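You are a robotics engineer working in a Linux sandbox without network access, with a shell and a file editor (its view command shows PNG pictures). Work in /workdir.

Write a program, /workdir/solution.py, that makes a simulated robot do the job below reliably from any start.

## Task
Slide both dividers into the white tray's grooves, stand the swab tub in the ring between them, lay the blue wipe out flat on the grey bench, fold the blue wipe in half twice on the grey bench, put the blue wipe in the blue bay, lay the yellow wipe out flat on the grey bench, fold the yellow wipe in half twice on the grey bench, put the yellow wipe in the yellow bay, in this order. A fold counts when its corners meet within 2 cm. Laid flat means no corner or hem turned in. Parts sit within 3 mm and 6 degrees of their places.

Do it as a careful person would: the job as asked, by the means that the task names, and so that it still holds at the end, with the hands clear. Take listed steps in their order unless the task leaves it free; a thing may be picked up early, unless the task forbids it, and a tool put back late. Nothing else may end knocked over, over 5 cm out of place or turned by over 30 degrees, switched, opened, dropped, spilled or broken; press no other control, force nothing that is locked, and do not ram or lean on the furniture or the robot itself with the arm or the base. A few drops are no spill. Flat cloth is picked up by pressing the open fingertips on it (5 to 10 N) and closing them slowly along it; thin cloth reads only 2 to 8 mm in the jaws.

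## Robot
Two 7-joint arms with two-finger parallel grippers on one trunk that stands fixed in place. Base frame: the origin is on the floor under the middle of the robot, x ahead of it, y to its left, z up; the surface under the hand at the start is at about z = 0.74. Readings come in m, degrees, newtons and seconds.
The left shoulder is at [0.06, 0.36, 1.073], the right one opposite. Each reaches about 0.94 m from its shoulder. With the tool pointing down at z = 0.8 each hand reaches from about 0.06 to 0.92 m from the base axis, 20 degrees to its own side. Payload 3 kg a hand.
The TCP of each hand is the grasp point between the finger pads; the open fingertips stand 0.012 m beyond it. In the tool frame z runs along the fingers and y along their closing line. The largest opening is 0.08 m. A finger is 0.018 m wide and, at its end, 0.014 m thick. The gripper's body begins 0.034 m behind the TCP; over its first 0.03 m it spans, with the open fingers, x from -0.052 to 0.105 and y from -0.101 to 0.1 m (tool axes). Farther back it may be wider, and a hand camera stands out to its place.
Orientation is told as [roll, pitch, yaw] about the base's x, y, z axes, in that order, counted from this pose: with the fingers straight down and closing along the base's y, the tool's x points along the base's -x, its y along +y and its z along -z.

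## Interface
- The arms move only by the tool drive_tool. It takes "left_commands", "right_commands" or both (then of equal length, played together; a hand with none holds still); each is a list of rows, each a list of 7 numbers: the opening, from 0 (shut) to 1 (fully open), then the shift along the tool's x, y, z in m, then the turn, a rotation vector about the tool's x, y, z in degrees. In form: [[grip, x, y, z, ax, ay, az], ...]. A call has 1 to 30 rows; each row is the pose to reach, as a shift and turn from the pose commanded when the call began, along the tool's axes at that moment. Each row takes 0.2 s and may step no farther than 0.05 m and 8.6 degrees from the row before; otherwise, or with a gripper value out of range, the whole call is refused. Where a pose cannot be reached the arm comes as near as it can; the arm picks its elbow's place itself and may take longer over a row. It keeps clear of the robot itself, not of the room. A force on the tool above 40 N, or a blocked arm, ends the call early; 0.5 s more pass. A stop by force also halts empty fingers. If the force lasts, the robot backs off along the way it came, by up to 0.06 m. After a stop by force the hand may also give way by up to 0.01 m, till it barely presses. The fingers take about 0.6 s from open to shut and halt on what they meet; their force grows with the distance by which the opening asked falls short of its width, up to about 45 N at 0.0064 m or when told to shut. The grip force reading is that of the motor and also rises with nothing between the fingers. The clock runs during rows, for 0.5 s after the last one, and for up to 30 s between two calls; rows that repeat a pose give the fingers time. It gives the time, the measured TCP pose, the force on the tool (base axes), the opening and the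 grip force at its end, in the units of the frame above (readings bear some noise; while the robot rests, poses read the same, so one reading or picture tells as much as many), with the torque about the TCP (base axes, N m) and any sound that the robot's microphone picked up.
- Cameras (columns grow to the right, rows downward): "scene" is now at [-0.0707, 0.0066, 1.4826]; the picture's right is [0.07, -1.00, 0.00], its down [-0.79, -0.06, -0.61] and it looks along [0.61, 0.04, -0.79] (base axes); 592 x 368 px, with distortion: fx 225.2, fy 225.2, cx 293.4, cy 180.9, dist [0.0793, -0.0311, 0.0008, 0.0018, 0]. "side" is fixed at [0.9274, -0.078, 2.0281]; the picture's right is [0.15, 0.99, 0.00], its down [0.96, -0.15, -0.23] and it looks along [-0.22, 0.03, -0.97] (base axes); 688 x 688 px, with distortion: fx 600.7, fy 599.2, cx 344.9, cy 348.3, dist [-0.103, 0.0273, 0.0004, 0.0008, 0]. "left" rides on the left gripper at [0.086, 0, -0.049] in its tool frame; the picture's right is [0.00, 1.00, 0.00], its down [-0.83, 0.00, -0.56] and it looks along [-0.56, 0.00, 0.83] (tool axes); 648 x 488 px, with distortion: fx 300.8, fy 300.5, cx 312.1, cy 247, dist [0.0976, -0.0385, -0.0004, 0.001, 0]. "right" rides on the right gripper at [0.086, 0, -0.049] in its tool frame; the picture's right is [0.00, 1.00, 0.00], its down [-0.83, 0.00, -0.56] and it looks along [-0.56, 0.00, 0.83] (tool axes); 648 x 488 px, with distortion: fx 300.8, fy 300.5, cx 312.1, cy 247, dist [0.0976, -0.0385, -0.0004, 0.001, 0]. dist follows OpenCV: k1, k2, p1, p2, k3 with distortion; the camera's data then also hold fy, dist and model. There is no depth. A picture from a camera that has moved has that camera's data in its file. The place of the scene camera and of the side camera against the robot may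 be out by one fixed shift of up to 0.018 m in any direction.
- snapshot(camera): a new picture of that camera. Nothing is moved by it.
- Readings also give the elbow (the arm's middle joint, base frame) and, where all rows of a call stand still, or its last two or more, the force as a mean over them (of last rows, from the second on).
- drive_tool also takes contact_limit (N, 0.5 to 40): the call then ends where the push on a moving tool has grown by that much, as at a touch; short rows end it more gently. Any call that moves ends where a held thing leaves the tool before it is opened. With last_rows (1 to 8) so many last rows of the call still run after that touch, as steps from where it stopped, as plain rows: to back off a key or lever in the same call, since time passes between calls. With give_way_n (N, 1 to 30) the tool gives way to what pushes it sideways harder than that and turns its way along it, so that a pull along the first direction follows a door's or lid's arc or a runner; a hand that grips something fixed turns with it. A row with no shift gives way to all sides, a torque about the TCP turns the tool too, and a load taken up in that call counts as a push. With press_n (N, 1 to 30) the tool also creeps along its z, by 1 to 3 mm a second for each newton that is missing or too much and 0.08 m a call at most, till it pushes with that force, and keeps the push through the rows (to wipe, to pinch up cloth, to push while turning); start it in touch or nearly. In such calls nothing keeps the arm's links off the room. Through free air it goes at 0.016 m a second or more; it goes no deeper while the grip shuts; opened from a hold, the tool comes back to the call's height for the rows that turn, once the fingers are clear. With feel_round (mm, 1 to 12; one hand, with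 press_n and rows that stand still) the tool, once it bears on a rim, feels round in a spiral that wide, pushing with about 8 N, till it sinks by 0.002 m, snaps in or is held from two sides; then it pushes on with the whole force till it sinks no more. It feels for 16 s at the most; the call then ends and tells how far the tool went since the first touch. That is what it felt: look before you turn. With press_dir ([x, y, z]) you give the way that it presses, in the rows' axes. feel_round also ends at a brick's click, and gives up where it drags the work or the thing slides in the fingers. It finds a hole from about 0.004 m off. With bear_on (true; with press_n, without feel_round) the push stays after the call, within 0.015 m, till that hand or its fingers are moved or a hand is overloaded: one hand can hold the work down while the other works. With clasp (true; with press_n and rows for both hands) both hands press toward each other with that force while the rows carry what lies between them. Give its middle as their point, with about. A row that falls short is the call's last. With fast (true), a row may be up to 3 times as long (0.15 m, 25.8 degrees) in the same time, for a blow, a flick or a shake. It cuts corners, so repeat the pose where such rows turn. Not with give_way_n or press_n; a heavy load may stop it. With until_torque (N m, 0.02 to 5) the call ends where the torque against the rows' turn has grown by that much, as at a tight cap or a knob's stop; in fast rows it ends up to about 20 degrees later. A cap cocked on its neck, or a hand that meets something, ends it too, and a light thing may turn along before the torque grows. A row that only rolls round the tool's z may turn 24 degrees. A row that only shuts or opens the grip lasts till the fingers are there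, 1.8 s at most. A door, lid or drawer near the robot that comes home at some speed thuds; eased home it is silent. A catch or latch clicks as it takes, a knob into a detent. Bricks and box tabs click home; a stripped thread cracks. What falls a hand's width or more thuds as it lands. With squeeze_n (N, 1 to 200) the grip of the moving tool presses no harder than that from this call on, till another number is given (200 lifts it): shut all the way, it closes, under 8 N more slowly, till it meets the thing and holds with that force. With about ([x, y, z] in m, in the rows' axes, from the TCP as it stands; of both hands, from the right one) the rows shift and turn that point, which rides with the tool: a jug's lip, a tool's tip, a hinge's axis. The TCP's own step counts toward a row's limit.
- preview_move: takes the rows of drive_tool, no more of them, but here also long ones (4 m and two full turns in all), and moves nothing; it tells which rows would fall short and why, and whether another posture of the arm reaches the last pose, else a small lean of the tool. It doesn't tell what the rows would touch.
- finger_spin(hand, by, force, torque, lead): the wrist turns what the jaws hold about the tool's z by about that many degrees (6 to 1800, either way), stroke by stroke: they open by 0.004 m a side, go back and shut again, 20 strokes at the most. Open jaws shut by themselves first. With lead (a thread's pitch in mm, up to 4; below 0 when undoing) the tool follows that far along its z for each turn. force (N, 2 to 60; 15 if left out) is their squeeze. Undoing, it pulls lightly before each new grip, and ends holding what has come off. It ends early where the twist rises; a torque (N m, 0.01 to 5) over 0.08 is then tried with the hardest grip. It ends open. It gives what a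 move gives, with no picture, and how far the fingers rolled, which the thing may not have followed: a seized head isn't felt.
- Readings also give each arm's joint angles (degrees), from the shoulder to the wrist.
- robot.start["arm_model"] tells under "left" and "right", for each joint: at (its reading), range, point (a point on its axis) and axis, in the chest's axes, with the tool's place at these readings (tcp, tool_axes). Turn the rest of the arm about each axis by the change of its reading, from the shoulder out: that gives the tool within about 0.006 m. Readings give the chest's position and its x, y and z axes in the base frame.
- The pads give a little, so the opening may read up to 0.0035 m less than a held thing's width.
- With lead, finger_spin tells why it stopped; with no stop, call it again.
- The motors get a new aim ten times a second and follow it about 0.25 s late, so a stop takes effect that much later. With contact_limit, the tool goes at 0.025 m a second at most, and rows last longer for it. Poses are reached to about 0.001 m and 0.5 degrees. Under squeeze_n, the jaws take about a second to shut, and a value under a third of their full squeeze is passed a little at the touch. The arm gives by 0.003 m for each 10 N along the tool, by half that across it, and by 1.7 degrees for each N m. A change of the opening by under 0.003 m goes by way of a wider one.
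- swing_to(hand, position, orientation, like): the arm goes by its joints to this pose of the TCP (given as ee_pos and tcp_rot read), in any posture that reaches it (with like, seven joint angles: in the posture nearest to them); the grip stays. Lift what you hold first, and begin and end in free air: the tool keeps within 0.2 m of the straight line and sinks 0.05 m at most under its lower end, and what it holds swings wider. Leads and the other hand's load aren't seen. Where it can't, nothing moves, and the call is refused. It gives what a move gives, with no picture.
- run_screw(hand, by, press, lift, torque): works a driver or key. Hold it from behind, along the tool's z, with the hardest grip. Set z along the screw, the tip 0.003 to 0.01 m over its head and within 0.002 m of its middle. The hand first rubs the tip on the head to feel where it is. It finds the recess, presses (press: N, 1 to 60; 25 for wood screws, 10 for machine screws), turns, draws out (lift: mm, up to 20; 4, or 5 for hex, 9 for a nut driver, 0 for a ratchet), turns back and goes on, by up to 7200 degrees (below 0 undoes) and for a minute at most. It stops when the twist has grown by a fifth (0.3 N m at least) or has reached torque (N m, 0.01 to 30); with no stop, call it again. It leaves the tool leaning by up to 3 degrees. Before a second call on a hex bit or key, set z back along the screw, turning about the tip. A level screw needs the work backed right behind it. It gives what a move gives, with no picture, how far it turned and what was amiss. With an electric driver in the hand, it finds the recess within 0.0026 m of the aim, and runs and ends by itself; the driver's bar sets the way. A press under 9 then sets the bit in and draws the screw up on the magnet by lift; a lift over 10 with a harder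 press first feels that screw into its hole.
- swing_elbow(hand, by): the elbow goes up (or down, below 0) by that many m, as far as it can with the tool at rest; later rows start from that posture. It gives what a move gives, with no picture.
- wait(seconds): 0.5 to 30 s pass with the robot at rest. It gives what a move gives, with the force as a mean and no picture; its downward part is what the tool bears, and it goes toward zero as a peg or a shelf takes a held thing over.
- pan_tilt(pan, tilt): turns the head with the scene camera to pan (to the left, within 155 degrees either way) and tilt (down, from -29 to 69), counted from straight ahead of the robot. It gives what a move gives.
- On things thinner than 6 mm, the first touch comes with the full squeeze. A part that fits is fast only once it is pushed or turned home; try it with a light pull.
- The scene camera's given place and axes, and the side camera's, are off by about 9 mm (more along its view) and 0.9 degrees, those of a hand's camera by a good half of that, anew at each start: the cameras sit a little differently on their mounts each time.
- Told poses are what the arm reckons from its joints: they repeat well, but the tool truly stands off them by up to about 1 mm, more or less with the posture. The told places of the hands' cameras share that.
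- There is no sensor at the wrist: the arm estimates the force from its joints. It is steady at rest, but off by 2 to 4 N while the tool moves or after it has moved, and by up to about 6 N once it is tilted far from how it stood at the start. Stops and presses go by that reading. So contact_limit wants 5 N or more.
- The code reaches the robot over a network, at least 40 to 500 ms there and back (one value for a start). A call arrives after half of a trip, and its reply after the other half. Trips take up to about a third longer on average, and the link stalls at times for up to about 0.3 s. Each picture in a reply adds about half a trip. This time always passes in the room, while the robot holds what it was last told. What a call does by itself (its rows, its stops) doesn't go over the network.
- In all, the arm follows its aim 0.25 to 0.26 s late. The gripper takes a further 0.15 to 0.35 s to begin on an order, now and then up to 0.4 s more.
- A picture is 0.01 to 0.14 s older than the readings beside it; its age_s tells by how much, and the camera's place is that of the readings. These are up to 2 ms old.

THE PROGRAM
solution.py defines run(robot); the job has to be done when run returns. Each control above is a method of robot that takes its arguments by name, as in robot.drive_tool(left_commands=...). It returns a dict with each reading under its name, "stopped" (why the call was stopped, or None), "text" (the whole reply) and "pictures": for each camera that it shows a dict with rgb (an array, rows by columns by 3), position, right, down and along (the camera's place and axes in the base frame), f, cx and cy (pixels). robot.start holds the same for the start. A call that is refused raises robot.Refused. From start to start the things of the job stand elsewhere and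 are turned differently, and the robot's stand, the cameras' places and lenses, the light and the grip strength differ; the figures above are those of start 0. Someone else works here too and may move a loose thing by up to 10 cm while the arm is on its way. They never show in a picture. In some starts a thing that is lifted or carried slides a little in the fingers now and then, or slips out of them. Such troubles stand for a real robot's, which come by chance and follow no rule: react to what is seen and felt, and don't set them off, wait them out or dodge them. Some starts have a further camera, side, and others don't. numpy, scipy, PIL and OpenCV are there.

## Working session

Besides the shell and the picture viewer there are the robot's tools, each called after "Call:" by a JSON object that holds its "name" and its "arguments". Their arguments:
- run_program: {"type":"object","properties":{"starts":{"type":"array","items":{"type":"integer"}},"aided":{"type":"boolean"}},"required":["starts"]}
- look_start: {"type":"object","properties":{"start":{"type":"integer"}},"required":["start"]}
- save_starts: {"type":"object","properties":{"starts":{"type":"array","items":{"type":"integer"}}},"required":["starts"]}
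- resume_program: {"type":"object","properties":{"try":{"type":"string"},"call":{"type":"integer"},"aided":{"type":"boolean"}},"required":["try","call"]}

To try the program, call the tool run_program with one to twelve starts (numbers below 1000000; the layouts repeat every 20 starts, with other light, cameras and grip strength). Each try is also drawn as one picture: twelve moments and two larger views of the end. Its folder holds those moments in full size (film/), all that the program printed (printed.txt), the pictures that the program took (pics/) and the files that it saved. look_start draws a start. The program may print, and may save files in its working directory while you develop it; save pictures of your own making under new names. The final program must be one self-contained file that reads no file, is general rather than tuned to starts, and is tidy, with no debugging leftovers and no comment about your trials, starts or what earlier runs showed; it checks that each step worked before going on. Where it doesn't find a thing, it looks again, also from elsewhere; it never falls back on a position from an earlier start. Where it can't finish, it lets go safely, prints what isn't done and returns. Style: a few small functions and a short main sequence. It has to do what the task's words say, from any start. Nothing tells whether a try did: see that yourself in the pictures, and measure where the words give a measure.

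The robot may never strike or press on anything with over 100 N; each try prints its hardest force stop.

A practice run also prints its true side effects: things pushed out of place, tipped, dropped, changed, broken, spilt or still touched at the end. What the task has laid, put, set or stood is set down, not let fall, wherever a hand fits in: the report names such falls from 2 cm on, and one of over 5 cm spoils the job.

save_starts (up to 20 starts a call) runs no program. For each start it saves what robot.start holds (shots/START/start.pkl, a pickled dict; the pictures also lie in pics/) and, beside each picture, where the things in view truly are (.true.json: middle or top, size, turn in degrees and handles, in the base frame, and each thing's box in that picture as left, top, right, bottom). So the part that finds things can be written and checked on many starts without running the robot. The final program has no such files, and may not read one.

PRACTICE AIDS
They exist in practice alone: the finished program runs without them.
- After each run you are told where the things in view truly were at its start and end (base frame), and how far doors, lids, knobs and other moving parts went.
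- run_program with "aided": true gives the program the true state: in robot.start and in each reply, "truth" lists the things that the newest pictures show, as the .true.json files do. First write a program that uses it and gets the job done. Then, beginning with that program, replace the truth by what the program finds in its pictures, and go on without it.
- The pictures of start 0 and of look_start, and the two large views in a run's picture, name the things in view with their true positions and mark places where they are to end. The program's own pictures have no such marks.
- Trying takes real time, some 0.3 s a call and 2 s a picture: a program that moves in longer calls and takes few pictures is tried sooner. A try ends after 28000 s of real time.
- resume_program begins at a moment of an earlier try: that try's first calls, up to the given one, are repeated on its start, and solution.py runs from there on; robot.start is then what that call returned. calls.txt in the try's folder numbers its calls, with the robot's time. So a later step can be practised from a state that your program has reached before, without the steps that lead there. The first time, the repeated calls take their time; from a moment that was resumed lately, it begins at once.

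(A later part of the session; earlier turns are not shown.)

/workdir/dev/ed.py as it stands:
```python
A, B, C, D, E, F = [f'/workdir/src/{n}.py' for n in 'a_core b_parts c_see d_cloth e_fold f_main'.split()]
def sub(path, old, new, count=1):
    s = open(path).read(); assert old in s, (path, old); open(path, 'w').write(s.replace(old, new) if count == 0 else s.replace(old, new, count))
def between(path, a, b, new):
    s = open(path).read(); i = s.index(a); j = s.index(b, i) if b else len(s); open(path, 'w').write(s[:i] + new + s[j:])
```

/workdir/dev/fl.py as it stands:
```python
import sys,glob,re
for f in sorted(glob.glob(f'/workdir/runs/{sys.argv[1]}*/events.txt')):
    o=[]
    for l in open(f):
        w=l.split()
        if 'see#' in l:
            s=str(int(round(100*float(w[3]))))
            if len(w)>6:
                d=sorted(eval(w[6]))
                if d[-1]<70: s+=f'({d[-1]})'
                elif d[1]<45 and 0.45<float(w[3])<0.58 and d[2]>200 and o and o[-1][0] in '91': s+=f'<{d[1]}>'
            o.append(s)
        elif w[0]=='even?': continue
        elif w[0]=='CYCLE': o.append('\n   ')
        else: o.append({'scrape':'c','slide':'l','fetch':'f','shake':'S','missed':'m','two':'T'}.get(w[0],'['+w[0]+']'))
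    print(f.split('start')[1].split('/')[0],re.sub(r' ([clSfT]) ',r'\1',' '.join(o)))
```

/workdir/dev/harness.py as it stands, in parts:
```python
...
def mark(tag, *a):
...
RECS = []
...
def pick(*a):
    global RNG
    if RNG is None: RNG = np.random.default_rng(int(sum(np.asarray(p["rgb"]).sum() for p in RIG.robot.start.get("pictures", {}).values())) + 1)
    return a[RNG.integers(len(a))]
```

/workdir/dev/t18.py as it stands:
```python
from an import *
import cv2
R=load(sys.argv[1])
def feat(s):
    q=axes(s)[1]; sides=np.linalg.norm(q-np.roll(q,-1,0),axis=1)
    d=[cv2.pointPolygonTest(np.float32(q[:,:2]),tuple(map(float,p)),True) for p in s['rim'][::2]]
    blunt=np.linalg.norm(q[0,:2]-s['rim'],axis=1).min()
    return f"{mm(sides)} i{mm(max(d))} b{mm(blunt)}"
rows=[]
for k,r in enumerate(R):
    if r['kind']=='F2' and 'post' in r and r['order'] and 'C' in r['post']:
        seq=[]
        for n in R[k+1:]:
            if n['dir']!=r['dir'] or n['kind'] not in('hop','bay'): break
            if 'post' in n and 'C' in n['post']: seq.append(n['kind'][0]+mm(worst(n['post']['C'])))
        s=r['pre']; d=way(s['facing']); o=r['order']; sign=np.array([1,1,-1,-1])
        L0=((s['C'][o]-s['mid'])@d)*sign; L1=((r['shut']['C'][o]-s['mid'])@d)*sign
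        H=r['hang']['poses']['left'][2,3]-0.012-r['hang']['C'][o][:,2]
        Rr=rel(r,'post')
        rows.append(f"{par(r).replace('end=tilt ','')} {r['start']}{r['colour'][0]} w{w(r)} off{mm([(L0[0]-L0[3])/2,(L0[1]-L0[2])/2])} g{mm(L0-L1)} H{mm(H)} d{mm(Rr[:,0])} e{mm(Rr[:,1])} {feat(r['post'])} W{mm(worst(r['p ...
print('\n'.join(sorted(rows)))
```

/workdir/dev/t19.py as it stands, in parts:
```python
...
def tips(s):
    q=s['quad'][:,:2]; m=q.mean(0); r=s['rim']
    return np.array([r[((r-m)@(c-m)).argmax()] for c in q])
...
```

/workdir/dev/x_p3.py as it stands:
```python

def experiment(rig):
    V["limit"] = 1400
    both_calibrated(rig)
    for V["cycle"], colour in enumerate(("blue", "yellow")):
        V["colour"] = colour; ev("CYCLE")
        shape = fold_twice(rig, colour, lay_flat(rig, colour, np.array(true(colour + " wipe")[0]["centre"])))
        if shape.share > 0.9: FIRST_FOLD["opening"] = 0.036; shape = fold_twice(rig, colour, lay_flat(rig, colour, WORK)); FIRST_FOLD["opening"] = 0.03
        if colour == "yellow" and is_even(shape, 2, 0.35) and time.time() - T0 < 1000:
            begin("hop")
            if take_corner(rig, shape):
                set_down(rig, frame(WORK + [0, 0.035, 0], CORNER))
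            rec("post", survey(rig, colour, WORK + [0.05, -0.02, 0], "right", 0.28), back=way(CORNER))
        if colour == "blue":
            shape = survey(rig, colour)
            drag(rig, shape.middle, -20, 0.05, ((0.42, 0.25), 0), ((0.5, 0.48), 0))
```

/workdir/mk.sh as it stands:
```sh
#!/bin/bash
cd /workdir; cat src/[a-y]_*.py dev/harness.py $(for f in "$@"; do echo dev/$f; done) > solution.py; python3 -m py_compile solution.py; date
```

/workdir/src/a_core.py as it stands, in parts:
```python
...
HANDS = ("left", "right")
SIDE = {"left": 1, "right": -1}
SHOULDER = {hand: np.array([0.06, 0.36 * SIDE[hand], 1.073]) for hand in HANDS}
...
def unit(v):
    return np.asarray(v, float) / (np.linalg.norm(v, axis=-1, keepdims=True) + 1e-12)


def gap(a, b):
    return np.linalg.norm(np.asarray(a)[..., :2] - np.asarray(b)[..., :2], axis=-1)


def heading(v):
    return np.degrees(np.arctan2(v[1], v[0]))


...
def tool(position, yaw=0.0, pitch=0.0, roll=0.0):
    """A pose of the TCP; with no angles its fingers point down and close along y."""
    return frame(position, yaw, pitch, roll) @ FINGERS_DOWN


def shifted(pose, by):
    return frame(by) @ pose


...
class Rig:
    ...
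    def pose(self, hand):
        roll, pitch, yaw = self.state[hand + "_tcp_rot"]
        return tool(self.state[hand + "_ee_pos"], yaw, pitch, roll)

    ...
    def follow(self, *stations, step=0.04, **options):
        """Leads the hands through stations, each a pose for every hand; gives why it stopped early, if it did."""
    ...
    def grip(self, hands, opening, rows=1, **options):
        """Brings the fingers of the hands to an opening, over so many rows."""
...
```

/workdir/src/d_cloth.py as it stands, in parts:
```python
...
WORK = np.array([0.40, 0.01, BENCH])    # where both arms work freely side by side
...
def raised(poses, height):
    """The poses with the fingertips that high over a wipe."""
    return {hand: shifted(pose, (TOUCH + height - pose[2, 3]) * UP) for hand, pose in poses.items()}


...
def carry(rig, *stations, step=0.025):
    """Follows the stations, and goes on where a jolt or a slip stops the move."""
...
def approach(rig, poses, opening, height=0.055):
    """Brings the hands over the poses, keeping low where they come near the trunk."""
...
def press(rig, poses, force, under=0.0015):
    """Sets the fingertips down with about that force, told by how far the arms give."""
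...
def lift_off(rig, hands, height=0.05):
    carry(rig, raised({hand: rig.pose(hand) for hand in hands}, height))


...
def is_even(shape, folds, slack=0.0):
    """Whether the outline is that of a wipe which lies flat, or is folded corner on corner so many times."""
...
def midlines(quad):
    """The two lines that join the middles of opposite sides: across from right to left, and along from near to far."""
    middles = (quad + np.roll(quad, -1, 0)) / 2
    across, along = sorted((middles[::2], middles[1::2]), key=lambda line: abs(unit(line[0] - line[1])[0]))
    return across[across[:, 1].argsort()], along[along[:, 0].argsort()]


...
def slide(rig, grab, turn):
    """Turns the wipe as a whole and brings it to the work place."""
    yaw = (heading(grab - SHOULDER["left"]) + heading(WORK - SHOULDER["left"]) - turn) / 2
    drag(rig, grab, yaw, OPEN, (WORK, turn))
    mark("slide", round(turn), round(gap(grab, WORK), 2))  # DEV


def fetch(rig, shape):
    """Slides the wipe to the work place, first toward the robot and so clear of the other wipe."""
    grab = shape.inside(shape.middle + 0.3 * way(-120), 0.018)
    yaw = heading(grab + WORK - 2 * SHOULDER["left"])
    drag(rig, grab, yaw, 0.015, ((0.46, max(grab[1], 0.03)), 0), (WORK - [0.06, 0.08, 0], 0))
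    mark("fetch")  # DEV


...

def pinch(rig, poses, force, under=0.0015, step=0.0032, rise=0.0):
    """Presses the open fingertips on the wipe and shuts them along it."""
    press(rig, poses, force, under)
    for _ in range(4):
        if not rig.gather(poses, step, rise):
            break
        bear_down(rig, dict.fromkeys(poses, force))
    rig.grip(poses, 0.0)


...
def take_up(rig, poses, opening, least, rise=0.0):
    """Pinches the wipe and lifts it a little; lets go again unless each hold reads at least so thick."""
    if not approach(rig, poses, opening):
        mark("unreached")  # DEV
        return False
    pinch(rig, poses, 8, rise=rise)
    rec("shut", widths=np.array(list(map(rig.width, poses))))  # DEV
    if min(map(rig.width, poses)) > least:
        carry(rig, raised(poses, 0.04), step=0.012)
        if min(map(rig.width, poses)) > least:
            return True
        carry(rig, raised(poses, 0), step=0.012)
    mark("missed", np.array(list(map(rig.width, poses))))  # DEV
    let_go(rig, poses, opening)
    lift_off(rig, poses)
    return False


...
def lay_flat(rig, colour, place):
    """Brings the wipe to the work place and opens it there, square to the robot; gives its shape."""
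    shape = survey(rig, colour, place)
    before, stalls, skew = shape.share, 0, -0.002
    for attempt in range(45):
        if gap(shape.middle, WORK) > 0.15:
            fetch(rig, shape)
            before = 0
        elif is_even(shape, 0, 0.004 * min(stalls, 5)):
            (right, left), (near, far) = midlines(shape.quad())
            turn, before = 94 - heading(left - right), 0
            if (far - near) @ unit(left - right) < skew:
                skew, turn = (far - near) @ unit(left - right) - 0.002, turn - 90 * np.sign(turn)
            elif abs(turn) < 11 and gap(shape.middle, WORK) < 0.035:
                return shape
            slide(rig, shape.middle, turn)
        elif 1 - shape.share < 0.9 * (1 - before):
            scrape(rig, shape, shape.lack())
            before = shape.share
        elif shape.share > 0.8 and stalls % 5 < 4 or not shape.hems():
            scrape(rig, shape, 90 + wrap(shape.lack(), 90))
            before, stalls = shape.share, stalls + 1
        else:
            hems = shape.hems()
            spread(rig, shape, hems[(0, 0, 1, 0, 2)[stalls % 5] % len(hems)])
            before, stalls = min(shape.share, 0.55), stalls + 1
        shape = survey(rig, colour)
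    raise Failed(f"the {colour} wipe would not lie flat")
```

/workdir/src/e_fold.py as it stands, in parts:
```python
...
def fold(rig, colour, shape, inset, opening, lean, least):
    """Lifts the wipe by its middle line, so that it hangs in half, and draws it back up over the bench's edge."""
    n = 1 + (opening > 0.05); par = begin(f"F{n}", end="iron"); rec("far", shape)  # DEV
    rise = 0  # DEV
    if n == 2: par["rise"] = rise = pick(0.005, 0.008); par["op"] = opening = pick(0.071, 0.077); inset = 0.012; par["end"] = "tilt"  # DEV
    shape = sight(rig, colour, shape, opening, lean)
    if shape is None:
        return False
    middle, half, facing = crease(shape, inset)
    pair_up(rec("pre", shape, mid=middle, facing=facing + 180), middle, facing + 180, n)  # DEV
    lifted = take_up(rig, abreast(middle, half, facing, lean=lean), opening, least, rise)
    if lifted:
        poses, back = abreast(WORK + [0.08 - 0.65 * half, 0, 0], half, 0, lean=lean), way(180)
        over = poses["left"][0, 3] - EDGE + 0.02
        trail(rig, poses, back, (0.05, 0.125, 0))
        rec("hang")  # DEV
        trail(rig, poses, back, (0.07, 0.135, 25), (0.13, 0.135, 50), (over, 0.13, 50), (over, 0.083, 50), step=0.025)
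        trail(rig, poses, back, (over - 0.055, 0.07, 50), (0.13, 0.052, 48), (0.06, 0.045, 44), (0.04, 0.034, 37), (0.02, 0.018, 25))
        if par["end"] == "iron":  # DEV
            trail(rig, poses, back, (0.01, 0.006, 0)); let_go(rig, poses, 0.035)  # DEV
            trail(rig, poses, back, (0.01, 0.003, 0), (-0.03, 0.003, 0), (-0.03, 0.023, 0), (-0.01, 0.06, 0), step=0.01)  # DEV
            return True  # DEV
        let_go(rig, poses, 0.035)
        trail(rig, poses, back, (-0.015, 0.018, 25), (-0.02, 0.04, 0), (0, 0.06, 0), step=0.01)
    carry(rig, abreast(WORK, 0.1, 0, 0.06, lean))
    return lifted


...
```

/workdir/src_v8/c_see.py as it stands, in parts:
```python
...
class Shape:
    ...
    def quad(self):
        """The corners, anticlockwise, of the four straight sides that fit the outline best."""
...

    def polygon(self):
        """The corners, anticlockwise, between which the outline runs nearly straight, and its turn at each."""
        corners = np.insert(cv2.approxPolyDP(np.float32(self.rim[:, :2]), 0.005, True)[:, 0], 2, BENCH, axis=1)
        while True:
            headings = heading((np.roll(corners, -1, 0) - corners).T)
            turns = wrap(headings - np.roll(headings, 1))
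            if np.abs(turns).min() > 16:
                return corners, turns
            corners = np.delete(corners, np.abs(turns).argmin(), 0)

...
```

```bash
cd /workdir; sed -n 1,32p src/b_parts.py; grep -n -A6 "def in_tray" src/*.py; grep "^\[" runs/058_start181/log.txt | sed -n 3,7p | cut -c1-260
```

```text
# ---------------------------------------------------------------- the tray and its parts

FLOOR = BENCH + 0.004                       # top of the tray's floor
BAY = {"blue": 0.111, "yellow": -0.111}     # middles of the bays, along the tray
GROOVES = (-0.029, 0.029)
LABEL = (box((-0.0527, 0.0527), (-0.0527, 0.0527), (0,))[:, None] + disc(0.007, count=16)).reshape(-1, 3)
DIVIDER = [np.r_[box((-0.0015, 0.0015), (-0.0848, 0.0848), (0.004, 0.039)),
                 box((-0.0015, 0.0015), (-0.081, 0.081), (0.0,))],
           box((-0.006, 0.006), (-0.022, 0.022), (0.039, 0.057))]
LID = [np.r_[disc(0.021, 0.074), disc(0.021, 0.09)]]
ASIDE = {"left": tool((0.52, 0.33, 0.85), -30), "right": tool((0.46, -0.36, 0.82), 10)}
ON_BENCH = np.array([0.02, 0.02, 1e-5, 1e-5, 1e-5, 0.3])    # how a standing thing may differ from a guess


def over_bench(point):
    return 0.2 < point[0] < 1.03 and abs(point[1]) < 0.7


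def spot(view, colour, z, least=12):
    """The patches of a colour over the bench, each with its middle."""
    found = [(view.middle(blob, z), blob) for blob in view.blobs(colour, least)]
    return [(middle, blob) for middle, blob in found if over_bench(middle)]


def guess_tray(view):
    """The tray's rough pose: a blue and a yellow label with white floor between them."""
    best, brightest = None, 1.15 * np.median(view.rgb)
    labels = [[middle for middle, blob in spot(view, colour, FLOOR, 40) if 0.007 < view.area(blob, FLOOR) < 0.018]
              for colour in BAY]
    for blue, yellow in product(*labels):
src/b_parts.py:129:def in_tray(tray, point):
src/b_parts.py-130-    return (np.abs(placed(np.linalg.inv(tray), point)[..., :2]) < (0.09, 0.195)).all(-1)
src/b_parts.py-131-
src/b_parts.py-132-
src/b_parts.py-133-def divider_in_rest(view, tray, count):
src/b_parts.py-134-    """Pose of the nearest of so many dividers that stand in the rest."""
src/b_parts.py-135-    blobs = [blob for middle, blob in spot(view, "red", BENCH + 0.03, 150) if not in_tray(tray, middle)]
[3] t132.6  l:[0.4817,0.0988,0.7716][0.2,-0.1,-69.9] F[-0.9,0.0,1.7] w0.0 ey0.30 j[7,28,20,135,-29,20,-17] r:[0.2911,-0.0884,0.7715][0.4,-0.1,69.9] F[-0.5,2.0,0.7] w0.0 ey-0.26 j[33,15,9,160,-25,4,-1]
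[4] t134.3  l:[0.4827,0.0984,0.754][0.3,-0.1,-69.9] F[-1.1,-0.7,3.9] w0.0 ey0.30 j[9,31,18,133,-31,18,-15] r:[0.291,-0.0882,0.7541][0.0,0.1,70.3] F[-1.7,-1.3,12.8] w0.0 ey-0.24 j[39,19,2,158,-29,1,1]
[5] t135.3  l:[0.4826,0.0985,0.754][0.3,-0.1,-69.9] F[-0.7,-1.2,3.2] w0.0 ey0.30 j[9,31,18,133,-31,18,-15] r:[0.291,-0.0883,0.7542][0.0,0.1,70.3] F[-0.6,0.7,5.1] w0.0 ey-0.24 j[39,19,2,158,-29,1,1]
[6] t136.6  l:[0.4867,0.1031,0.7541][0.3,-0.1,-70.0] F[-1.3,-1.5,3.9] w0.0 ey0.30 j[8,31,18,133,-30,18,-16] r:[0.2869,-0.0925,0.7541][0.0,0.0,70.2] F[0.3,0.6,4.9] w0.0 ey-0.24 j[40,19,1,159,-29,1,1]
[7] snap side #1
```

```bash
cd /workdir/dev; PYTHONPATH=. python3 - <<'E'
from ed import *
sub(C,'''    def polygon(self):''','''    def tips(self):
        """The points of the outline that reach farthest into the corners of the quad."""
        return self.rim[(self.rim @ (self.quad() - self.middle).T).argmax(0)]

    def polygon(self):''')
sub(D,'def pinch(','''def skew(shape):
    """The ends of the wipe's shorter diagonal, the left one first, and by how much it is shorter."""
    short, long = sorted((shape.tips()[k::2] for k in (0, 1)), key=lambda ends: gap(*ends))
    return short[np.argsort(-short[:, 1])], gap(*long) - gap(*short)


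def square_up(rig, ends, shortfall):
    """Draws the shorter diagonal of the flat wipe out with a fingertip on either end."""
    along = unit(ends[0] - ends[1])
    poses = {hand: tool(end - SIDE[hand] * 0.035 * along, heading(end - SHOULDER[hand]), -10) for hand, end in zip(HANDS, ends)}
    approach(rig, poses, 0.0)
    press(rig, poses, 5)
    rig.follow({hand: shifted(rig.pose(hand), SIDE[hand] * (0.001 + shortfall / 1.9) * along) for hand in HANDS}, step=0.003)
    lift_off(rig, poses, 0.06)
    mark("square", round(1000 * shortfall))  # DEV


def pinch(''')
between(D,'    before, stalls, skew =','        elif 1 - shape.share <','''    before, stalls, pulls = shape.share, 0, 0
    for _ in range(45):
        if gap(shape.middle, WORK) > 0.15:
            fetch(rig, shape)
            before = 0
        elif is_even(shape, 0, 0.004 * min(stalls, 5)):
            (right, left), _ = midlines(shape.quad())
            turn, before = 94 - heading(left - right), 0
            if abs(turn) > 11 or gap(shape.middle, WORK) > 0.035:
                slide(rig, shape.middle, turn)
            elif skew(shape)[1] > 0.003 + 0.001 * pulls:
                square_up(rig, *skew(shape))
                pulls += 1
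            else:
                return shape
''')
sub(D,'''    pinch(rig, poses, 8, rise=rise)
''','''    if RECS[-1]["par"].get("seed"):  # DEV
        press(rig, poses, 8); rig.grip(poses, 0.012, 4); carry(rig, raised(poses, 0.005))  # DEV
        rig.opening.update(dict.fromkeys(poses, 0.048)); carry(rig, raised(poses, 0.018))  # DEV
    pinch(rig, poses, 8, rise=rise)
''')
sub(E,'par["rise"] = rise = pick(0.005, 0.008); par["op"] = opening = pick(0.071, 0.077);','rise = 0.004; par["seed"] = pick(0, 1); opening = 0.03 if par["seed"] else 0.062;')
sub('fl.py',"'two':'T'","'two':'T','square':'S'")
E
cd ..; ./mk.sh x_p3.py
```

```text
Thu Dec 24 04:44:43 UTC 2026
```

Call:
{"name": "run_program", "arguments": {"starts": [179,176,177,178,181,182,183,184,186,188,192,193], "aided": true}}

```text
start 179: the program ran to its end; ended at 516 s after 257 calls; force stops 0; side effects: none; picture: runs/059_start179/film.png
truly, at the start (base frame, m): red divider middle [0.856, -0.302, 0.774], turned -94.0 degrees; red divider middle [0.9, -0.304, 0.774], turned -94.0 degrees; swab tub middle [0.778, -0.076, 0.785], turned 59.0 degrees; blue wipe middle [0.726, 0.387, 0.759], its own corners [[0.653, 0.433, 0.741], [0.658, 0.363, 0.742], [0.727, 0.284, 0.741], [0.804, 0.454, 0.745]], 32% lying open; grey bench top [0.62, 0.052, 0.74], turned -90.0 degrees; blue bay top [0.64, -0.187, 0.744], turned 180.0 degrees; yellow wipe middle [0.739, 0.124, 0.756], its own corners [[0.76, 0.081, 0.742], [0.793, 0.202, 0.741], [0.725, 0.229, 0.741], [0.666, 0.033, 0.743]], 37% lying open; yellow bay top [0.64, -0.409, 0.744], turned 180.0 degrees; white tray middle [0.64, -0.298, 0.762], turned 180.0 degrees; black slotted rest middle [0.878, -0.303, 0.75], turned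 -94.0 degrees
truly, at the end (base frame, m): red divider middle [0.856, -0.302, 0.774], turned -94.0 degrees; red divider middle [0.9, -0.304, 0.774], turned -94.0 degrees; swab tub middle [0.778, -0.076, 0.785], turned 59.0 degrees; blue wipe middle [0.5, 0.481, 0.744], its own corners [[0.428, 0.534, 0.741], [0.45, 0.541, 0.743], [0.449, 0.541, 0.741], [0.445, 0.542, 0.747]], 27% lying open; grey bench top [0.62, 0.052, 0.74], turned -90.0 degrees; blue bay top [0.64, -0.187, 0.744], turned 180.0 degrees; yellow wipe middle [0.458, -0.005, 0.744], its own corners [[0.399, 0.049, 0.748], [0.387, 0.04, 0.747], [0.388, 0.043, 0.746], [0.395, 0.048, 0.741]], 27% lying open; yellow bay top [0.64, -0.409, 0.744], turned 180.0 degrees; white tray middle [0.64, -0.298, 0.762], turned 180.0 degrees
real 912 elbows [0.4901, -0.37]

start 176: the program ran to its end; ended at 431 s after 222 calls; force stops 0; side effects: none; picture: runs/059_start176/film.png
truly, at the start (base frame, m): red divider middle [0.796, -0.301, 0.774], turned -90.0 degrees; red divider middle [0.84, -0.301, 0.774], turned -90.0 degrees; swab tub middle [0.855, -0.048, 0.785], turned -7.0 degrees; blue wipe middle [0.686, 0.396, 0.759], its own corners [[0.643, 0.464, 0.741], [0.614, 0.391, 0.741], [0.625, 0.317, 0.741], [0.797, 0.415, 0.744]], 33% lying open; grey bench top [0.62, 0.052, 0.74], turned -90.0 degrees; blue bay top [0.64, -0.187, 0.744], turned 180.0 degrees; yellow wipe middle [0.732, 0.106, 0.754], its own corners [[0.76, 0.086, 0.741], [0.786, 0.18, 0.743], [0.654, 0.189, 0.741], [0.687, -0.017, 0.743]], 40% lying open; yellow bay top [0.64, -0.409, 0.744], turned 180.0 degrees; white tray middle [0.64, -0.298, 0.762], turned 180.0 degrees; black slotted rest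 middle [0.818, -0.301, 0.75], turned -90.0 degrees
truly, at the end (base frame, m): red divider middle [0.796, -0.301, 0.774], turned -90.0 degrees; red divider middle [0.84, -0.301, 0.774], turned -90.0 degrees; swab tub middle [0.855, -0.048, 0.785], turned -7.0 degrees; blue wipe middle [0.5, 0.48, 0.744], its own corners [[0.444, 0.538, 0.741], [0.446, 0.539, 0.748], [0.438, 0.538, 0.744], [0.445, 0.54, 0.743]], 26% lying open; grey bench top [0.62, 0.052, 0.74], turned -90.0 degrees; blue bay top [0.64, -0.187, 0.744], turned 180.0 degrees; yellow wipe middle [0.451, -0.017, 0.744], its own corners [[0.398, 0.045, 0.751], [0.395, 0.044, 0.746], [0.393, 0.046, 0.745], [0.398, 0.049, 0.741]], 26% lying open; yellow bay top [0.64, -0.409, 0.744], turned 180.0 degrees; white tray middle [0.64, -0.298, 0.762], turned 180.0 degrees
real 806 elbows [0.5012, -0.3591]

start 177: the program ran to its end; ended at 489 s after 231 calls; force stops 0; side effects: none; picture: runs/059_start177/film.png
truly, at the start (base frame, m): red divider middle [0.856, -0.325, 0.774], turned -53.0 degrees; red divider middle [0.891, -0.299, 0.774], turned -53.0 degrees; swab tub middle [0.793, -0.125, 0.785], turned 86.0 degrees; blue wipe middle [0.652, 0.39, 0.758], its own corners [[0.584, 0.457, 0.741], [0.569, 0.367, 0.741], [0.661, 0.302, 0.743], [0.733, 0.456, 0.745]], 33% lying open; grey bench top [0.62, 0.052, 0.74], turned -90.0 degrees; blue bay top [0.64, -0.187, 0.744], turned 180.0 degrees; yellow wipe middle [0.72, 0.12, 0.757], its own corners [[0.754, 0.069, 0.743], [0.795, 0.185, 0.758], [0.707, 0.203, 0.741], [0.666, 0.018, 0.744]], 37% lying open; yellow bay top [0.64, -0.409, 0.744], turned 180.0 degrees; white tray middle [0.64, -0.298, 0.762], turned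 180.0 degrees; black slotted rest middle [0.873, -0.312, 0.75], turned -53.0 degrees
truly, at the end (base frame, m): red divider middle [0.856, -0.325, 0.774], turned -53.0 degrees; red divider middle [0.891, -0.299, 0.774], turned -53.0 degrees; swab tub middle [0.793, -0.125, 0.785], turned 86.0 degrees; blue wipe middle [0.498, 0.482, 0.744], its own corners [[0.434, 0.537, 0.743], [0.445, 0.541, 0.741], [0.444, 0.543, 0.748], [0.44, 0.539, 0.744]], 27% lying open; grey bench top [0.62, 0.052, 0.74], turned -90.0 degrees; blue bay top [0.64, -0.187, 0.744], turned 180.0 degrees; yellow wipe middle [0.451, -0.013, 0.744], its own corners [[0.403, 0.049, 0.752], [0.391, 0.044, 0.745], [0.392, 0.046, 0.744], [0.393, 0.049, 0.741]], 26% lying open; yellow bay top [0.64, -0.409, 0.744], turned 180.0 degrees; white tray middle [0.64, -0.298, 0.762], turned 180.0 degrees
real 865 elbows [0.4882, -0.362]

start 178: the program ran to its end; ended at 557 s after 289 calls; force stops 3, the hardest at 40 N; side effects: none; picture: runs/059_start178/film.png
truly, at the start (base frame, m): red divider middle [0.795, -0.219, 0.774], turned -106.0 degrees; red divider middle [0.838, -0.232, 0.774], turned -106.0 degrees; swab tub middle [0.768, -0.033, 0.785], turned 166.0 degrees; blue wipe middle [0.593, 0.392, 0.759], its own corners [[0.52, 0.401, 0.741], [0.545, 0.333, 0.741], [0.597, 0.306, 0.741], [0.656, 0.477, 0.746]], 32% lying open; grey bench top [0.62, 0.052, 0.74], turned -90.0 degrees; blue bay top [0.64, -0.187, 0.744], turned 180.0 degrees; yellow wipe middle [0.724, 0.104, 0.756], its own corners [[0.761, 0.054, 0.742], [0.811, 0.145, 0.77], [0.66, 0.213, 0.741], [0.656, 0.001, 0.744]], 41% lying open; yellow bay top [0.64, -0.409, 0.744], turned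 180.0 degrees; white tray middle [0.64, -0.298, 0.762], turned 180.0 degrees; black slotted rest middle [0.816, -0.225, 0.75], turned -106.0 degrees
truly, at the end (base frame, m): red divider middle [0.795, -0.219, 0.774], turned -106.0 degrees; red divider middle [0.838, -0.232, 0.774], turned -106.0 degrees; swab tub middle [0.768, -0.033, 0.785], turned 166.0 degrees; blue wipe middle [0.493, 0.483, 0.744], its own corners [[0.434, 0.542, 0.743], [0.439, 0.541, 0.741], [0.436, 0.542, 0.749], [0.432, 0.538, 0.743]], 27% lying open; grey bench top [0.62, 0.052, 0.74], turned -90.0 degrees; blue bay top [0.64, -0.187, 0.744], turned 180.0 degrees; yellow wipe middle [0.456, -0.013, 0.747], its own corners [[0.409, 0.053, 0.746], [0.403, 0.048, 0.743], [0.398, 0.044, 0.744], [0.401, 0.044, 0.741]], 25% lying open; yellow bay top [0.64, -0.409, 0.744], turned 180.0 degrees; white tray middle [0.64, -0.298, 0.762], turned 180.0 degrees
real 961 elbows [0.4779, -0.3788]

start 181: the program ran to its end; ended at 447 s after 212 calls; force stops 0; side effects: none; picture: runs/059_start181/film.png
truly, at the start (base frame, m): red divider middle [0.843, -0.231, 0.774], turned -113.0 degrees; red divider middle [0.883, -0.248, 0.774], turned -113.0 degrees; swab tub middle [0.779, -0.055, 0.785], turned -73.0 degrees; blue wipe middle [0.677, 0.401, 0.758], its own corners [[0.597, 0.415, 0.741], [0.633, 0.354, 0.741], [0.696, 0.306, 0.741], [0.733, 0.494, 0.746]], 33% lying open; grey bench top [0.62, 0.052, 0.74], turned -90.0 degrees; blue bay top [0.64, -0.187, 0.744], turned 180.0 degrees; yellow wipe middle [0.753, 0.086, 0.755], its own corners [[0.783, 0.037, 0.743], [0.818, 0.166, 0.741], [0.717, 0.175, 0.741], [0.715, -0.03, 0.746]], 39% lying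 open; yellow bay top [0.64, -0.409, 0.744], turned 180.0 degrees; white tray middle [0.64, -0.298, 0.762], turned 180.0 degrees; black slotted rest middle [0.863, -0.239, 0.75], turned -113.0 degrees
truly, at the end (base frame, m): red divider middle [0.843, -0.231, 0.774], turned -113.0 degrees; red divider middle [0.883, -0.248, 0.774], turned -113.0 degrees; swab tub middle [0.779, -0.055, 0.785], turned -73.0 degrees; blue wipe middle [0.499, 0.482, 0.744], its own corners [[0.445, 0.545, 0.741], [0.442, 0.537, 0.75], [0.425, 0.525, 0.741], [0.446, 0.542, 0.745]], 28% lying open; grey bench top [0.62, 0.052, 0.74], turned -90.0 degrees; blue bay top [0.64, -0.187, 0.744], turned 180.0 degrees; yellow wipe middle [0.455, -0.01, 0.744], its own corners [[0.4, 0.048, 0.752], [0.398, 0.048, 0.747], [0.391, 0.046, 0.746], [0.398, 0.051, 0.741]], 27% lying open; yellow bay top [0.64, -0.409, 0.744], turned 180.0 degrees; white tray middle [0.64, -0.298, 0.762], turned 180.0 degrees
real 798 elbows [0.4901, -0.3609]

start 182: the program ran to its end; ended at 422 s after 231 calls; force stops 0; side effects: none; picture: runs/059_start182/film.png
truly, at the start (base frame, m): red divider middle [0.787, -0.265, 0.774], turned -75.0 degrees; red divider middle [0.83, -0.254, 0.774], turned -75.0 degrees; swab tub middle [0.857, -0.039, 0.785], turned -138.0 degrees; blue wipe middle [0.616, 0.391, 0.757], its own corners [[0.575, 0.424, 0.741], [0.547, 0.365, 0.759], [0.615, 0.264, 0.741], [0.724, 0.431, 0.746]], 37% lying open; grey bench top [0.62, 0.052, 0.74], turned -90.0 degrees; blue bay top [0.64, -0.187, 0.744], turned 180.0 degrees; yellow wipe middle [0.771, 0.077, 0.754], its own corners [[0.806, 0.043, 0.742], [0.837, 0.151, 0.751], [0.709, 0.172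, 0.741], [0.714, -0.045, 0.744]], 46% lying open; yellow bay top [0.64, -0.409, 0.744], turned 180.0 degrees; white tray middle [0.64, -0.298, 0.762], turned 180.0 degrees; black slotted rest middle [0.809, -0.259, 0.75], turned -75.0 degrees
truly, at the end (base frame, m): red divider middle [0.787, -0.265, 0.774], turned -75.0 degrees; red divider middle [0.83, -0.254, 0.774], turned -75.0 degrees; swab tub middle [0.857, -0.039, 0.785], turned -138.0 degrees; blue wipe middle [0.496, 0.481, 0.744], its own corners [[0.425, 0.528, 0.742], [0.44, 0.54, 0.741], [0.44, 0.542, 0.746], [0.425, 0.525, 0.744]], 28% lying open; grey bench top [0.62, 0.052, 0.74], turned -90.0 degrees; blue bay top [0.64, -0.187, 0.744], turned 180.0 degrees; yellow wipe middle [0.456, -0.009, 0.744], its own corners [[0.403, 0.051, 0.75], [0.393, 0.046, 0.746], [0.391, 0.046, 0.744], [0.402, 0.052, 0.744]], 27% lying open; yellow bay top [0.64, -0.409, 0.744], turned 180.0 degrees; white tray middle [0.64, -0.298, 0.762], turned 180.0 degrees
real 780 elbows [0.492, -0.361]

start 183: the program ran to its end; ended at 421 s after 219 calls; force stops 1, the hardest at 40 N; side effects: none; picture: runs/059_start183/film.png
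truly, at the start (base frame, m): red divider middle [0.795, -0.312, 0.774], turned -96.0 degrees; red divider middle [0.838, -0.316, 0.774], turned -96.0 degrees; swab tub middle [0.788, -0.166, 0.785], turned 70.0 degrees; blue wipe middle [0.693, 0.393, 0.76], its own corners [[0.632, 0.452, 0.741], [0.615, 0.366, 0.741], [0.679, 0.309, 0.741], [0.775, 0.453, 0.745]], 32% lying open; grey bench top [0.62, 0.052, 0.74], turned -90.0 degrees; blue bay top [0.64, -0.187, 0.744], turned 180.0 degrees; yellow wipe middle [0.723, 0.1, 0.756], its own corners [[0.755, 0.063, 0.741], [0.803, 0.145, 0.779], [0.685, 0.211, 0.741], [0.63, 0.009, 0.743]], 42% lying open; yellow bay top [0.64, -0.409, 0.744], turned 180.0 degrees; white tray middle [0.64, -0.298, 0.762], turned 180.0 degrees; black slotted rest middle [0.816, -0.314, 0.75], turned -96.0 degrees
truly, at the end (base frame, m): red divider middle [0.795, -0.312, 0.774], turned -96.0 degrees; red divider middle [0.838, -0.316, 0.774], turned -96.0 degrees; swab tub middle [0.788, -0.166, 0.785], turned 70.0 degrees; blue wipe middle [0.5, 0.478, 0.744], its own corners [[0.448, 0.542, 0.741], [0.448, 0.54, 0.747], [0.432, 0.53, 0.744], [0.435, 0.528, 0.743]], 27% lying open; grey bench top [0.62, 0.052, 0.74], turned -90.0 degrees; blue bay top [0.64, -0.187, 0.744], turned 180.0 degrees; yellow wipe middle [0.446, -0.016, 0.744], its own corners [[0.4, 0.05, 0.752], [0.394, 0.048, 0.749], [0.393, 0.047, 0.748], [0.394, 0.05, 0.741]], 26% lying open; yellow bay top [0.64, -0.409, 0.744], turned 180.0 degrees; white tray middle [0.64, -0.298, 0.762], turned 180.0 degrees
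real 737 elbows [0.4879, -0.364]

start 184: the program ran to its end; ended at 468 s after 226 calls; force stops 0; side effects: none; picture: runs/059_start184/film.png
truly, at the start (base frame, m): red divider middle [0.839, -0.273, 0.774], turned -86.0 degrees; red divider middle [0.883, -0.27, 0.774], turned -86.0 degrees; swab tub middle [0.773, -0.015, 0.785], turned -66.0 degrees; blue wipe middle [0.641, 0.398, 0.76], its own corners [[0.567, 0.417, 0.742], [0.586, 0.33, 0.741], [0.659, 0.294, 0.741], [0.713, 0.483, 0.745]], 36% lying open; grey bench top [0.62, 0.052, 0.74], turned -90.0 degrees; blue bay top [0.64, -0.187, 0.744], turned 180.0 degrees; yellow wipe middle [0.701, 0.117, 0.753], its own corners [[0.721, 0.088, 0.747], [0.755, 0.193, 0.742], [0.653, 0.213, 0.741], [0.648, -0.001, 0.743]], 42% lying open; yellow bay top [0.64, -0.409, 0.744], turned 180.0 degrees; white tray middle [0.64, -0.298, 0.762], turned 180.0 degrees; black slotted rest middle [0.861, -0.272, 0.75], turned -86.0 degrees
truly, at the end (base frame, m): red divider middle [0.839, -0.273, 0.774], turned -86.0 degrees; red divider middle [0.883, -0.27, 0.774], turned -86.0 degrees; swab tub middle [0.773, -0.015, 0.785], turned -66.0 degrees; blue wipe middle [0.501, 0.48, 0.744], its own corners [[0.451, 0.545, 0.741], [0.455, 0.546, 0.753], [0.449, 0.546, 0.744], [0.448, 0.543, 0.742]], 26% lying open; grey bench top [0.62, 0.052, 0.74], turned -90.0 degrees; blue bay top [0.64, -0.187, 0.744], turned 180.0 degrees; yellow wipe middle [0.445, -0.007, 0.744], its own corners [[0.391, 0.06, 0.747], [0.367, 0.038, 0.741], [0.391, 0.05, 0.746], [0.396, 0.055, 0.741]], 28% lying open; yellow bay top [0.64, -0.409, 0.744], turned 180.0 degrees; white tray middle [0.64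, -0.298, 0.762], turned 180.0 degrees
real 800 elbows [0.492, -0.3631]

start 186: the program ran to its end; ended at 413 s after 230 calls; force stops 0; side effects: none; picture: runs/059_start186/film.png
truly, at the start (base frame, m): red divider middle [0.793, -0.316, 0.774], turned -111.0 degrees; red divider middle [0.834, -0.332, 0.774], turned -111.0 degrees; swab tub middle [0.868, -0.104, 0.785], turned -23.0 degrees; blue wipe middle [0.686, 0.41, 0.756], its own corners [[0.635, 0.464, 0.741], [0.609, 0.399, 0.741], [0.679, 0.289, 0.742], [0.781, 0.454, 0.745]], 35% lying open; grey bench top [0.62, 0.052, 0.74], turned -90.0 degrees; blue bay top [0.64, -0.187, 0.744], turned 180.0 degrees; yellow wipe middle [0.79, 0.094, 0.756], its own corners [[0.83, 0.068, 0.741], [0.836, 0.187, 0.741], [0.764, 0.176, 0.745], [0.741, -0.019, 0.745]], 37% lying open; yellow bay top [0.64, -0.409, 0.744], turned 180.0 degrees; white tray middle [0.64, -0.298, 0.762], turned 180.0 degrees; black slotted rest middle [0.813, -0.324, 0.75], turned -111.0 degrees
truly, at the end (base frame, m): red divider middle [0.793, -0.316, 0.774], turned -111.0 degrees; red divider middle [0.834, -0.332, 0.774], turned -111.0 degrees; swab tub middle [0.868, -0.104, 0.785], turned -23.0 degrees; blue wipe middle [0.498, 0.482, 0.744], its own corners [[0.429, 0.532, 0.742], [0.445, 0.542, 0.741], [0.442, 0.541, 0.746], [0.431, 0.53, 0.744]], 27% lying open; grey bench top [0.62, 0.052, 0.74], turned -90.0 degrees; blue bay top [0.64, -0.187, 0.744], turned 180.0 degrees; yellow wipe middle [0.453, -0.006, 0.744], its own corners [[0.408, 0.054, 0.755], [0.393, 0.048, 0.754], [0.391, 0.044, 0.742], [0.405, 0.06, 0.745]], 26% lying open; yellow bay top [0.64, -0.409, 0.744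], turned 180.0 degrees; white tray middle [0.64, -0.298, 0.762], turned 180.0 degrees
real 725 elbows [0.489, -0.3608]

start 188: the program ran to its end; ended at 462 s after 215 calls; force stops 1, the hardest at 40 N; side effects: none; picture: runs/059_start188/film.png
truly, at the start (base frame, m): red divider middle [0.791, -0.253, 0.774], turned -87.0 degrees; red divider middle [0.835, -0.251, 0.774], turned -87.0 degrees; swab tub middle [0.765, 0.014, 0.785], turned -134.0 degrees; blue wipe middle [0.636, 0.381, 0.758], its own corners [[0.57, 0.433, 0.741], [0.545, 0.347, 0.741], [0.638, 0.279, 0.741], [0.719, 0.454, 0.745]], 35% lying open; grey bench top [0.62, 0.052, 0.74], turned -90.0 degrees; blue bay top [0.64, -0.187, 0.744], turned 180.0 degrees; yellow wipe middle [0.729, 0.118, 0.755], its own corners [[0.767, 0.065, 0.741], [0.823, 0.164, 0.753], [0.689, 0.229, 0.741], [0.659, 0.021, 0.742]], 41% lying open; yellow bay top [0.64, -0.409, 0.744], turned 180.0 degrees; white tray middle [0.64, -0.298, 0.762], turned 180.0 degrees; black slotted rest middle [0.813, -0.252, 0.75], turned -87.0 degrees
truly, at the end (base frame, m): red divider middle [0.791, -0.253, 0.774], turned -87.0 degrees; red divider middle [0.835, -0.251, 0.774], turned -87.0 degrees; swab tub middle [0.765, 0.014, 0.785], turned -134.0 degrees; blue wipe middle [0.496, 0.48, 0.744], its own corners [[0.443, 0.544, 0.741], [0.443, 0.542, 0.746], [0.427, 0.531, 0.745], [0.428, 0.529, 0.743]], 27% lying open; grey bench top [0.62, 0.052, 0.74], turned -90.0 degrees; blue bay top [0.64, -0.187, 0.744], turned 180.0 degrees; yellow wipe middle [0.455, -0.012, 0.744], its own corners [[0.4, 0.046, 0.752], [0.396, 0.044, 0.746], [0.394, 0.045, 0.744], [0.396, 0.048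, 0.741]], 27% lying open; yellow bay top [0.64, -0.409, 0.744], turned 180.0 degrees; white tray middle [0.64, -0.298, 0.762], turned 180.0 degrees
real 786 elbows [0.492, -0.3631]

start 192: the program ran to its end; ended at 963 s after 528 calls; force stops 0; side effects: none; picture: runs/059_start192/film.png
truly, at the start (base frame, m): red divider middle [0.8, -0.335, 0.774], turned -89.0 degrees; red divider middle [0.844, -0.335, 0.774], turned -89.0 degrees; swab tub middle [0.89, -0.102, 0.785], turned 155.0 degrees; blue wipe middle [0.629, 0.415, 0.758], its own corners [[0.563, 0.418, 0.741], [0.585, 0.337, 0.741], [0.665, 0.319, 0.741], [0.689, 0.509, 0.746]], 36% lying open; grey bench top [0.62, 0.052, 0.74], turned -90.0 degrees; blue bay top [0.64, -0.187, 0.744], turned 180.0 degrees; yellow wipe middle [0.722, 0.075, 0.755], its own corners [[0.782, 0.024, 0.744], [0.783, 0.16, 0.756], [0.674, 0.155, 0.741], [0.692, -0.044, 0.745]], 39% lying open; yellow bay top [0.64, -0.409, 0.744], turned 180.0 degrees; white tray middle [0.64, -0.298, 0.762], turned 180.0 degrees; black slotted rest middle [0.822, -0.335, 0.75], turned -89.0 degrees
truly, at the end (base frame, m): red divider middle [0.8, -0.335, 0.774], turned -89.0 degrees; red divider middle [0.844, -0.335, 0.774], turned -89.0 degrees; swab tub middle [0.89, -0.102, 0.785], turned 155.0 degrees; blue wipe middle [0.395, 0.013, 0.742], its own corners [[0.519, 0.128, 0.749], [0.277, 0.138, 0.743], [0.266, -0.101, 0.741], [0.489, -0.098, 0.752]], 98% lying open; grey bench top [0.62, 0.052, 0.74], turned -90.0 degrees; blue bay top [0.64, -0.187, 0.744], turned 180.0 degrees; yellow wipe middle [0.722, 0.075, 0.755], its own corners [[0.782, 0.024, 0.744], [0.783, 0.16, 0.756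], [0.674, 0.155, 0.741], [0.692, -0.044, 0.745]], 39% lying open; yellow bay top [0.64, -0.409, 0.744], turned 180.0 degrees; white tray middle [0.64, -0.298, 0.762], turned 180.0 degrees; black slotted rest middle [0.822, -0.335, 0.75], turned -89.0 degrees
                                                                                           ^^^^^^^^^^^^^^^^^^^^^^^^^^^
<run_path>.Failed: out of time

real 1422 elbows [0.442, -0.411]

start 193: the program ran to its end; ended at 507 s after 222 calls; force stops 0; side effects: none; picture: runs/059_start193/film.png
truly, at the start (base frame, m): red divider middle [0.806, -0.373, 0.774], turned -117.0 degrees; red divider middle [0.845, -0.394, 0.774], turned -117.0 degrees; swab tub middle [0.716, -0.089, 0.785], turned -150.0 degrees; blue wipe middle [0.717, 0.312, 0.758], its own corners [[0.645, 0.371, 0.744], [0.645, 0.277, 0.741], [0.7, 0.226, 0.743], [0.807, 0.375, 0.746]], 34% lying open; grey bench top [0.62, 0.002, 0.74], turned -90.0 degrees; blue bay top [0.64, -0.237, 0.744], turned 180.0 degrees; yellow wipe middle [0.721, 0.026, 0.756], its own corners [[0.733, -0.03, 0.741], [0.812, 0.035, 0.773], [0.68, 0.143, 0.741], [0.634, -0.059, 0.742]], 40% lying open; yellow bay top [0.64, -0.459, 0.744], turned 180.0 degrees; white tray middle [0.64, -0.348, 0.762], turned 180.0 degrees
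truly, at the end (base frame, m): red divider middle [0.806, -0.373, 0.774], turned -117.0 degrees; red divider middle [0.845, -0.394, 0.774], turned -117.0 degrees; swab tub middle [0.716, -0.089, 0.785], turned -150.0 degrees; blue wipe middle [0.499, 0.483, 0.743], its own corners [[0.442, 0.542, 0.741], [0.443, 0.542, 0.747], [0.438, 0.542, 0.744], [0.442, 0.541, 0.743]], 27% lying open; grey bench top [0.62, 0.002, 0.74], turned -90.0 degrees; blue bay top [0.64, -0.237, 0.744], turned 180.0 degrees; yellow wipe middle [0.449, -0.007, 0.744], its own corners [[0.396, 0.053, 0.749], [0.385, 0.048, 0.743], [0.386, 0.048, 0.742], [0.392, 0.053, 0.741]], 27% lying open; yellow bay top [0.64, -0.459, 0.744], turned 180.0 degrees; white tray middle [0.64, -0.348, 0.762], turned 180.0 degrees
real 851 elbows [0.48, -0.377]
```

```bash
cd /workdir/dev; python3 t18.py 059; python3 an.py 059 F1 | grep -v "W[0-7] " ; python3 fl.py 059 | tr -d '\n' | sed 's/\(1[0-9][0-9]   \)/\n\1/g; s/   */  /g'
```

```text
seed=0 176y w4.4,3.6 off[-1,-1] g[23,24,24,24] H[99,101,103,99] d[-1,-1,3] e[2,-1,-1] [126,124,125,125] i2 b3 W8 h11
seed=0 177b w3.6,3.9 off[-1,-3] g[23,22,24,27] H[97,101,109,95] d[1,4,11] e[2,-2,-4] [126,123,122,130] i5 b8 W12 
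seed=0 177y w4.6,3.8 off[0,-2] g[25,24,24,24] H[98,101,104,100] d[-1,1,1] e[-2,-5,-1] [124,123,125,125] i2 b2 W12 h15
seed=0 178y w4.8,3.9 off[1,-1] g[24,23,23,24] H[100,101,103,99] d[-2,-2,3] e[1,-1,-2] [126,123,124,124] i2 b3 W12 h14
seed=0 179b w3.5,4.2 off[-1,4] g[23,21,23,24] H[97,115,97,98] d[4,21,-1] e[1,-7,0] [126,123,124,138] i10 b11 W23 
seed=0 181b w4.0,4.3 off[-2,2] g[21,18,24,25] H[94,115,98,96] d[3,21,-1] e[-8,-20,-3] [133,122,123,142] i14 b19 W29 
seed=0 181y w4.0,4.0 off[1,-1] g[25,24,25,26] H[98,97,102,96] d[2,2,6] e[-1,-5,-1] [125,123,125,124] i2 b2 W6 h12
seed=0 183y w4.9,4.2 off[0,-2] g[23,23,24,24] H[100,101,103,101] d[1,1,2] e[3,-2,0] [126,123,125,125] i2 b2 W7 h13
seed=0 184b w9.5,4.0 off[-3,2] g[19,19,22,23] H[92,98,101,98] d[-3,2,3] e[2,2,-1] [127,126,122,122] i2 b3 W13 
seed=0 184y w4.3,3.2 off[0,0] g[24,11,23,24] H[100,123,102,98] d[9,28,3] e[-4,-33,-2] [133,117,121,148] i19 b24 W43 h34
seed=0 188y w6.1,4.3 off[0,-1] g[26,27,24,24] H[98,100,103,99] d[2,4,4] e[0,-5,-1] [125,122,123,126] i2 b3 W12 h12
seed=0 193b w4.6,4.0 off[-2,2] g[25,26,25,26] H[98,102,100,100] d[-1,4,1] e[1,0,-1] [125,124,124,125] i2 b2 W6 
seed=0 193y w3.7,3.7 off[0,-1] g[23,20,16,22] H[98,112,114,98] d[-1,14,15] e[4,-11,-11] [129,124,122,138] i13 b16 W24 h13
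seed=1 176b w9.5,3.8 off[-1,3] g[20,18,19,22] H[97,105,95,99] d[-2,5,-1] e[1,0,2] [125,126,124,128] i3 b2 W8 
seed=1 178b w4.8,3.9 off[0,-1] g[24,23,25,25] H[100,103,104,97] d[5,8,6] e[1,-3,1] [126,125,124,127] i2 b3 W9 
seed=1 179y w3.8,3.5 off[1,0] g[24,19,15,22] H[99,112,114,98] d[3,15,16] e[2,-13,-10] [127,124,122,139] i12 b14 W20 h15
seed=1 182b w3.8,3.4 off[-1,3] g[21,15,13,24] H[100,114,116,98] d[0,15,15] e[2,-15,-13] [128,125,121,140] i14 b17 W23 
seed=1 182y w3.8,4.0 off[1,0] g[23,15,14,21] H[99,112,113,97] d[2,12,14] e[2,-11,-11] [126,124,123,136] i10 b13 W19 h14
seed=1 183b w3.4,3.8 off[-1,1] g[23,19,18,25] H[98,114,112,98] d[0,16,13] e[-2,-13,-14] [126,125,125,140] i10 b12 W21 
seed=1 186b w3.4,3.4 off[1,-1] g[24,18,17,23] H[99,110,113,97] d[3,15,16] e[-1,-12,-10] [124,124,125,137] i8 b11 W19 
seed=1 186y w4.0,4.7 off[0,1] g[24,18,16,25] H[99,110,114,98] d[2,14,15] e[0,-13,-12] [127,123,124,139] i12 b15 W20 h24
seed=1 188b w4.3,5.2 off[-1,-1] g[22,19,16,22] H[99,115,114,98] d[0,16,15] e[-1,-14,-15] [123,124,125,139] i10 b12 W22 
== F1
177.1 end=iron w2.2,2.2 pre [[-3,3],[2,1]] -> [[1,-3],[-1,-1]] W8 top8
178.1 end=iron w2.1,2.1 pre [[0,2],[5,1]] -> [[0,-4],[-1,-1]] W9 top9
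184.0 end=iron w2.2,2.1 pre [[5,-1],[0,-5]] -> [[-1,5],[0,3]] W9 top11
188.1 end=iron w2.3,2.2 pre [[4,-1],[4,3]] -> [[-2,-2],[1,-1]] W8 top10

176  33f64c94c99S100 51<6>l51 27(8) 26(8)  38f79c89c99 51<5>l51 26(8) 26(11)
177  33f43c52c64c99 50<4>l50 26(12) 26(12)  36f88c98c95c100S101 51<8>l51 26(12) 26(15)
178  31f41c43 mT47T71c82c93c97S99 50<6>l50 27(9) 26(9)  42f80c86c99S100 51<9>l51 26(12) 25(14)
179  32f44c45T67c97c99S100 51<6>l51 27(23) 27(23)  37f82c89c99S100 51<5>l51 27(20) 26(15)
181  33f66c94c99S100 51<6>l51 28(29) 28(29)  39f79c96c100 51<4>l51 26(6) 26(12)
182  37f48c58c97l97 50<7>l50 27(23) 27(23)  46f80c92c100S101 51<4>l51 27(19) 26(14)
183  32f71c97c99S101 51<5>l51 28(21) 28(21)  43f87c94c99 51<5>l51 26(7) 26(13)
184  35f54c70c79c89c98S100 51<9>l51 26(13) 26(13)  41f78c92c99 51<5>l51 27(43) 28(34)
186  36f38c77c100S101 51<5>l51 27(19) 27(19)  39f78c91c100S101 51<4>l51 27(20) 26(24)
188  35f64c94c99S101 51<5>l51 27(22) 27(22)  41f81c85c99 50<8>l51 26(12) 26(12)
192  35f37c45c47 mT44 mT47T52T46T48T64c94S96c96c97c96c96c97 mT71c88c96c98c97c97c96c97c97c97c96T75c97c90c97c89c96c90c97c90c97c90T65c96c98c97c97 c
193  33f64c93c98S100 51<5>l50 26(6) 26(6)  41f80c84c98S100 50<6>l51 27(24) 26(13)
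```

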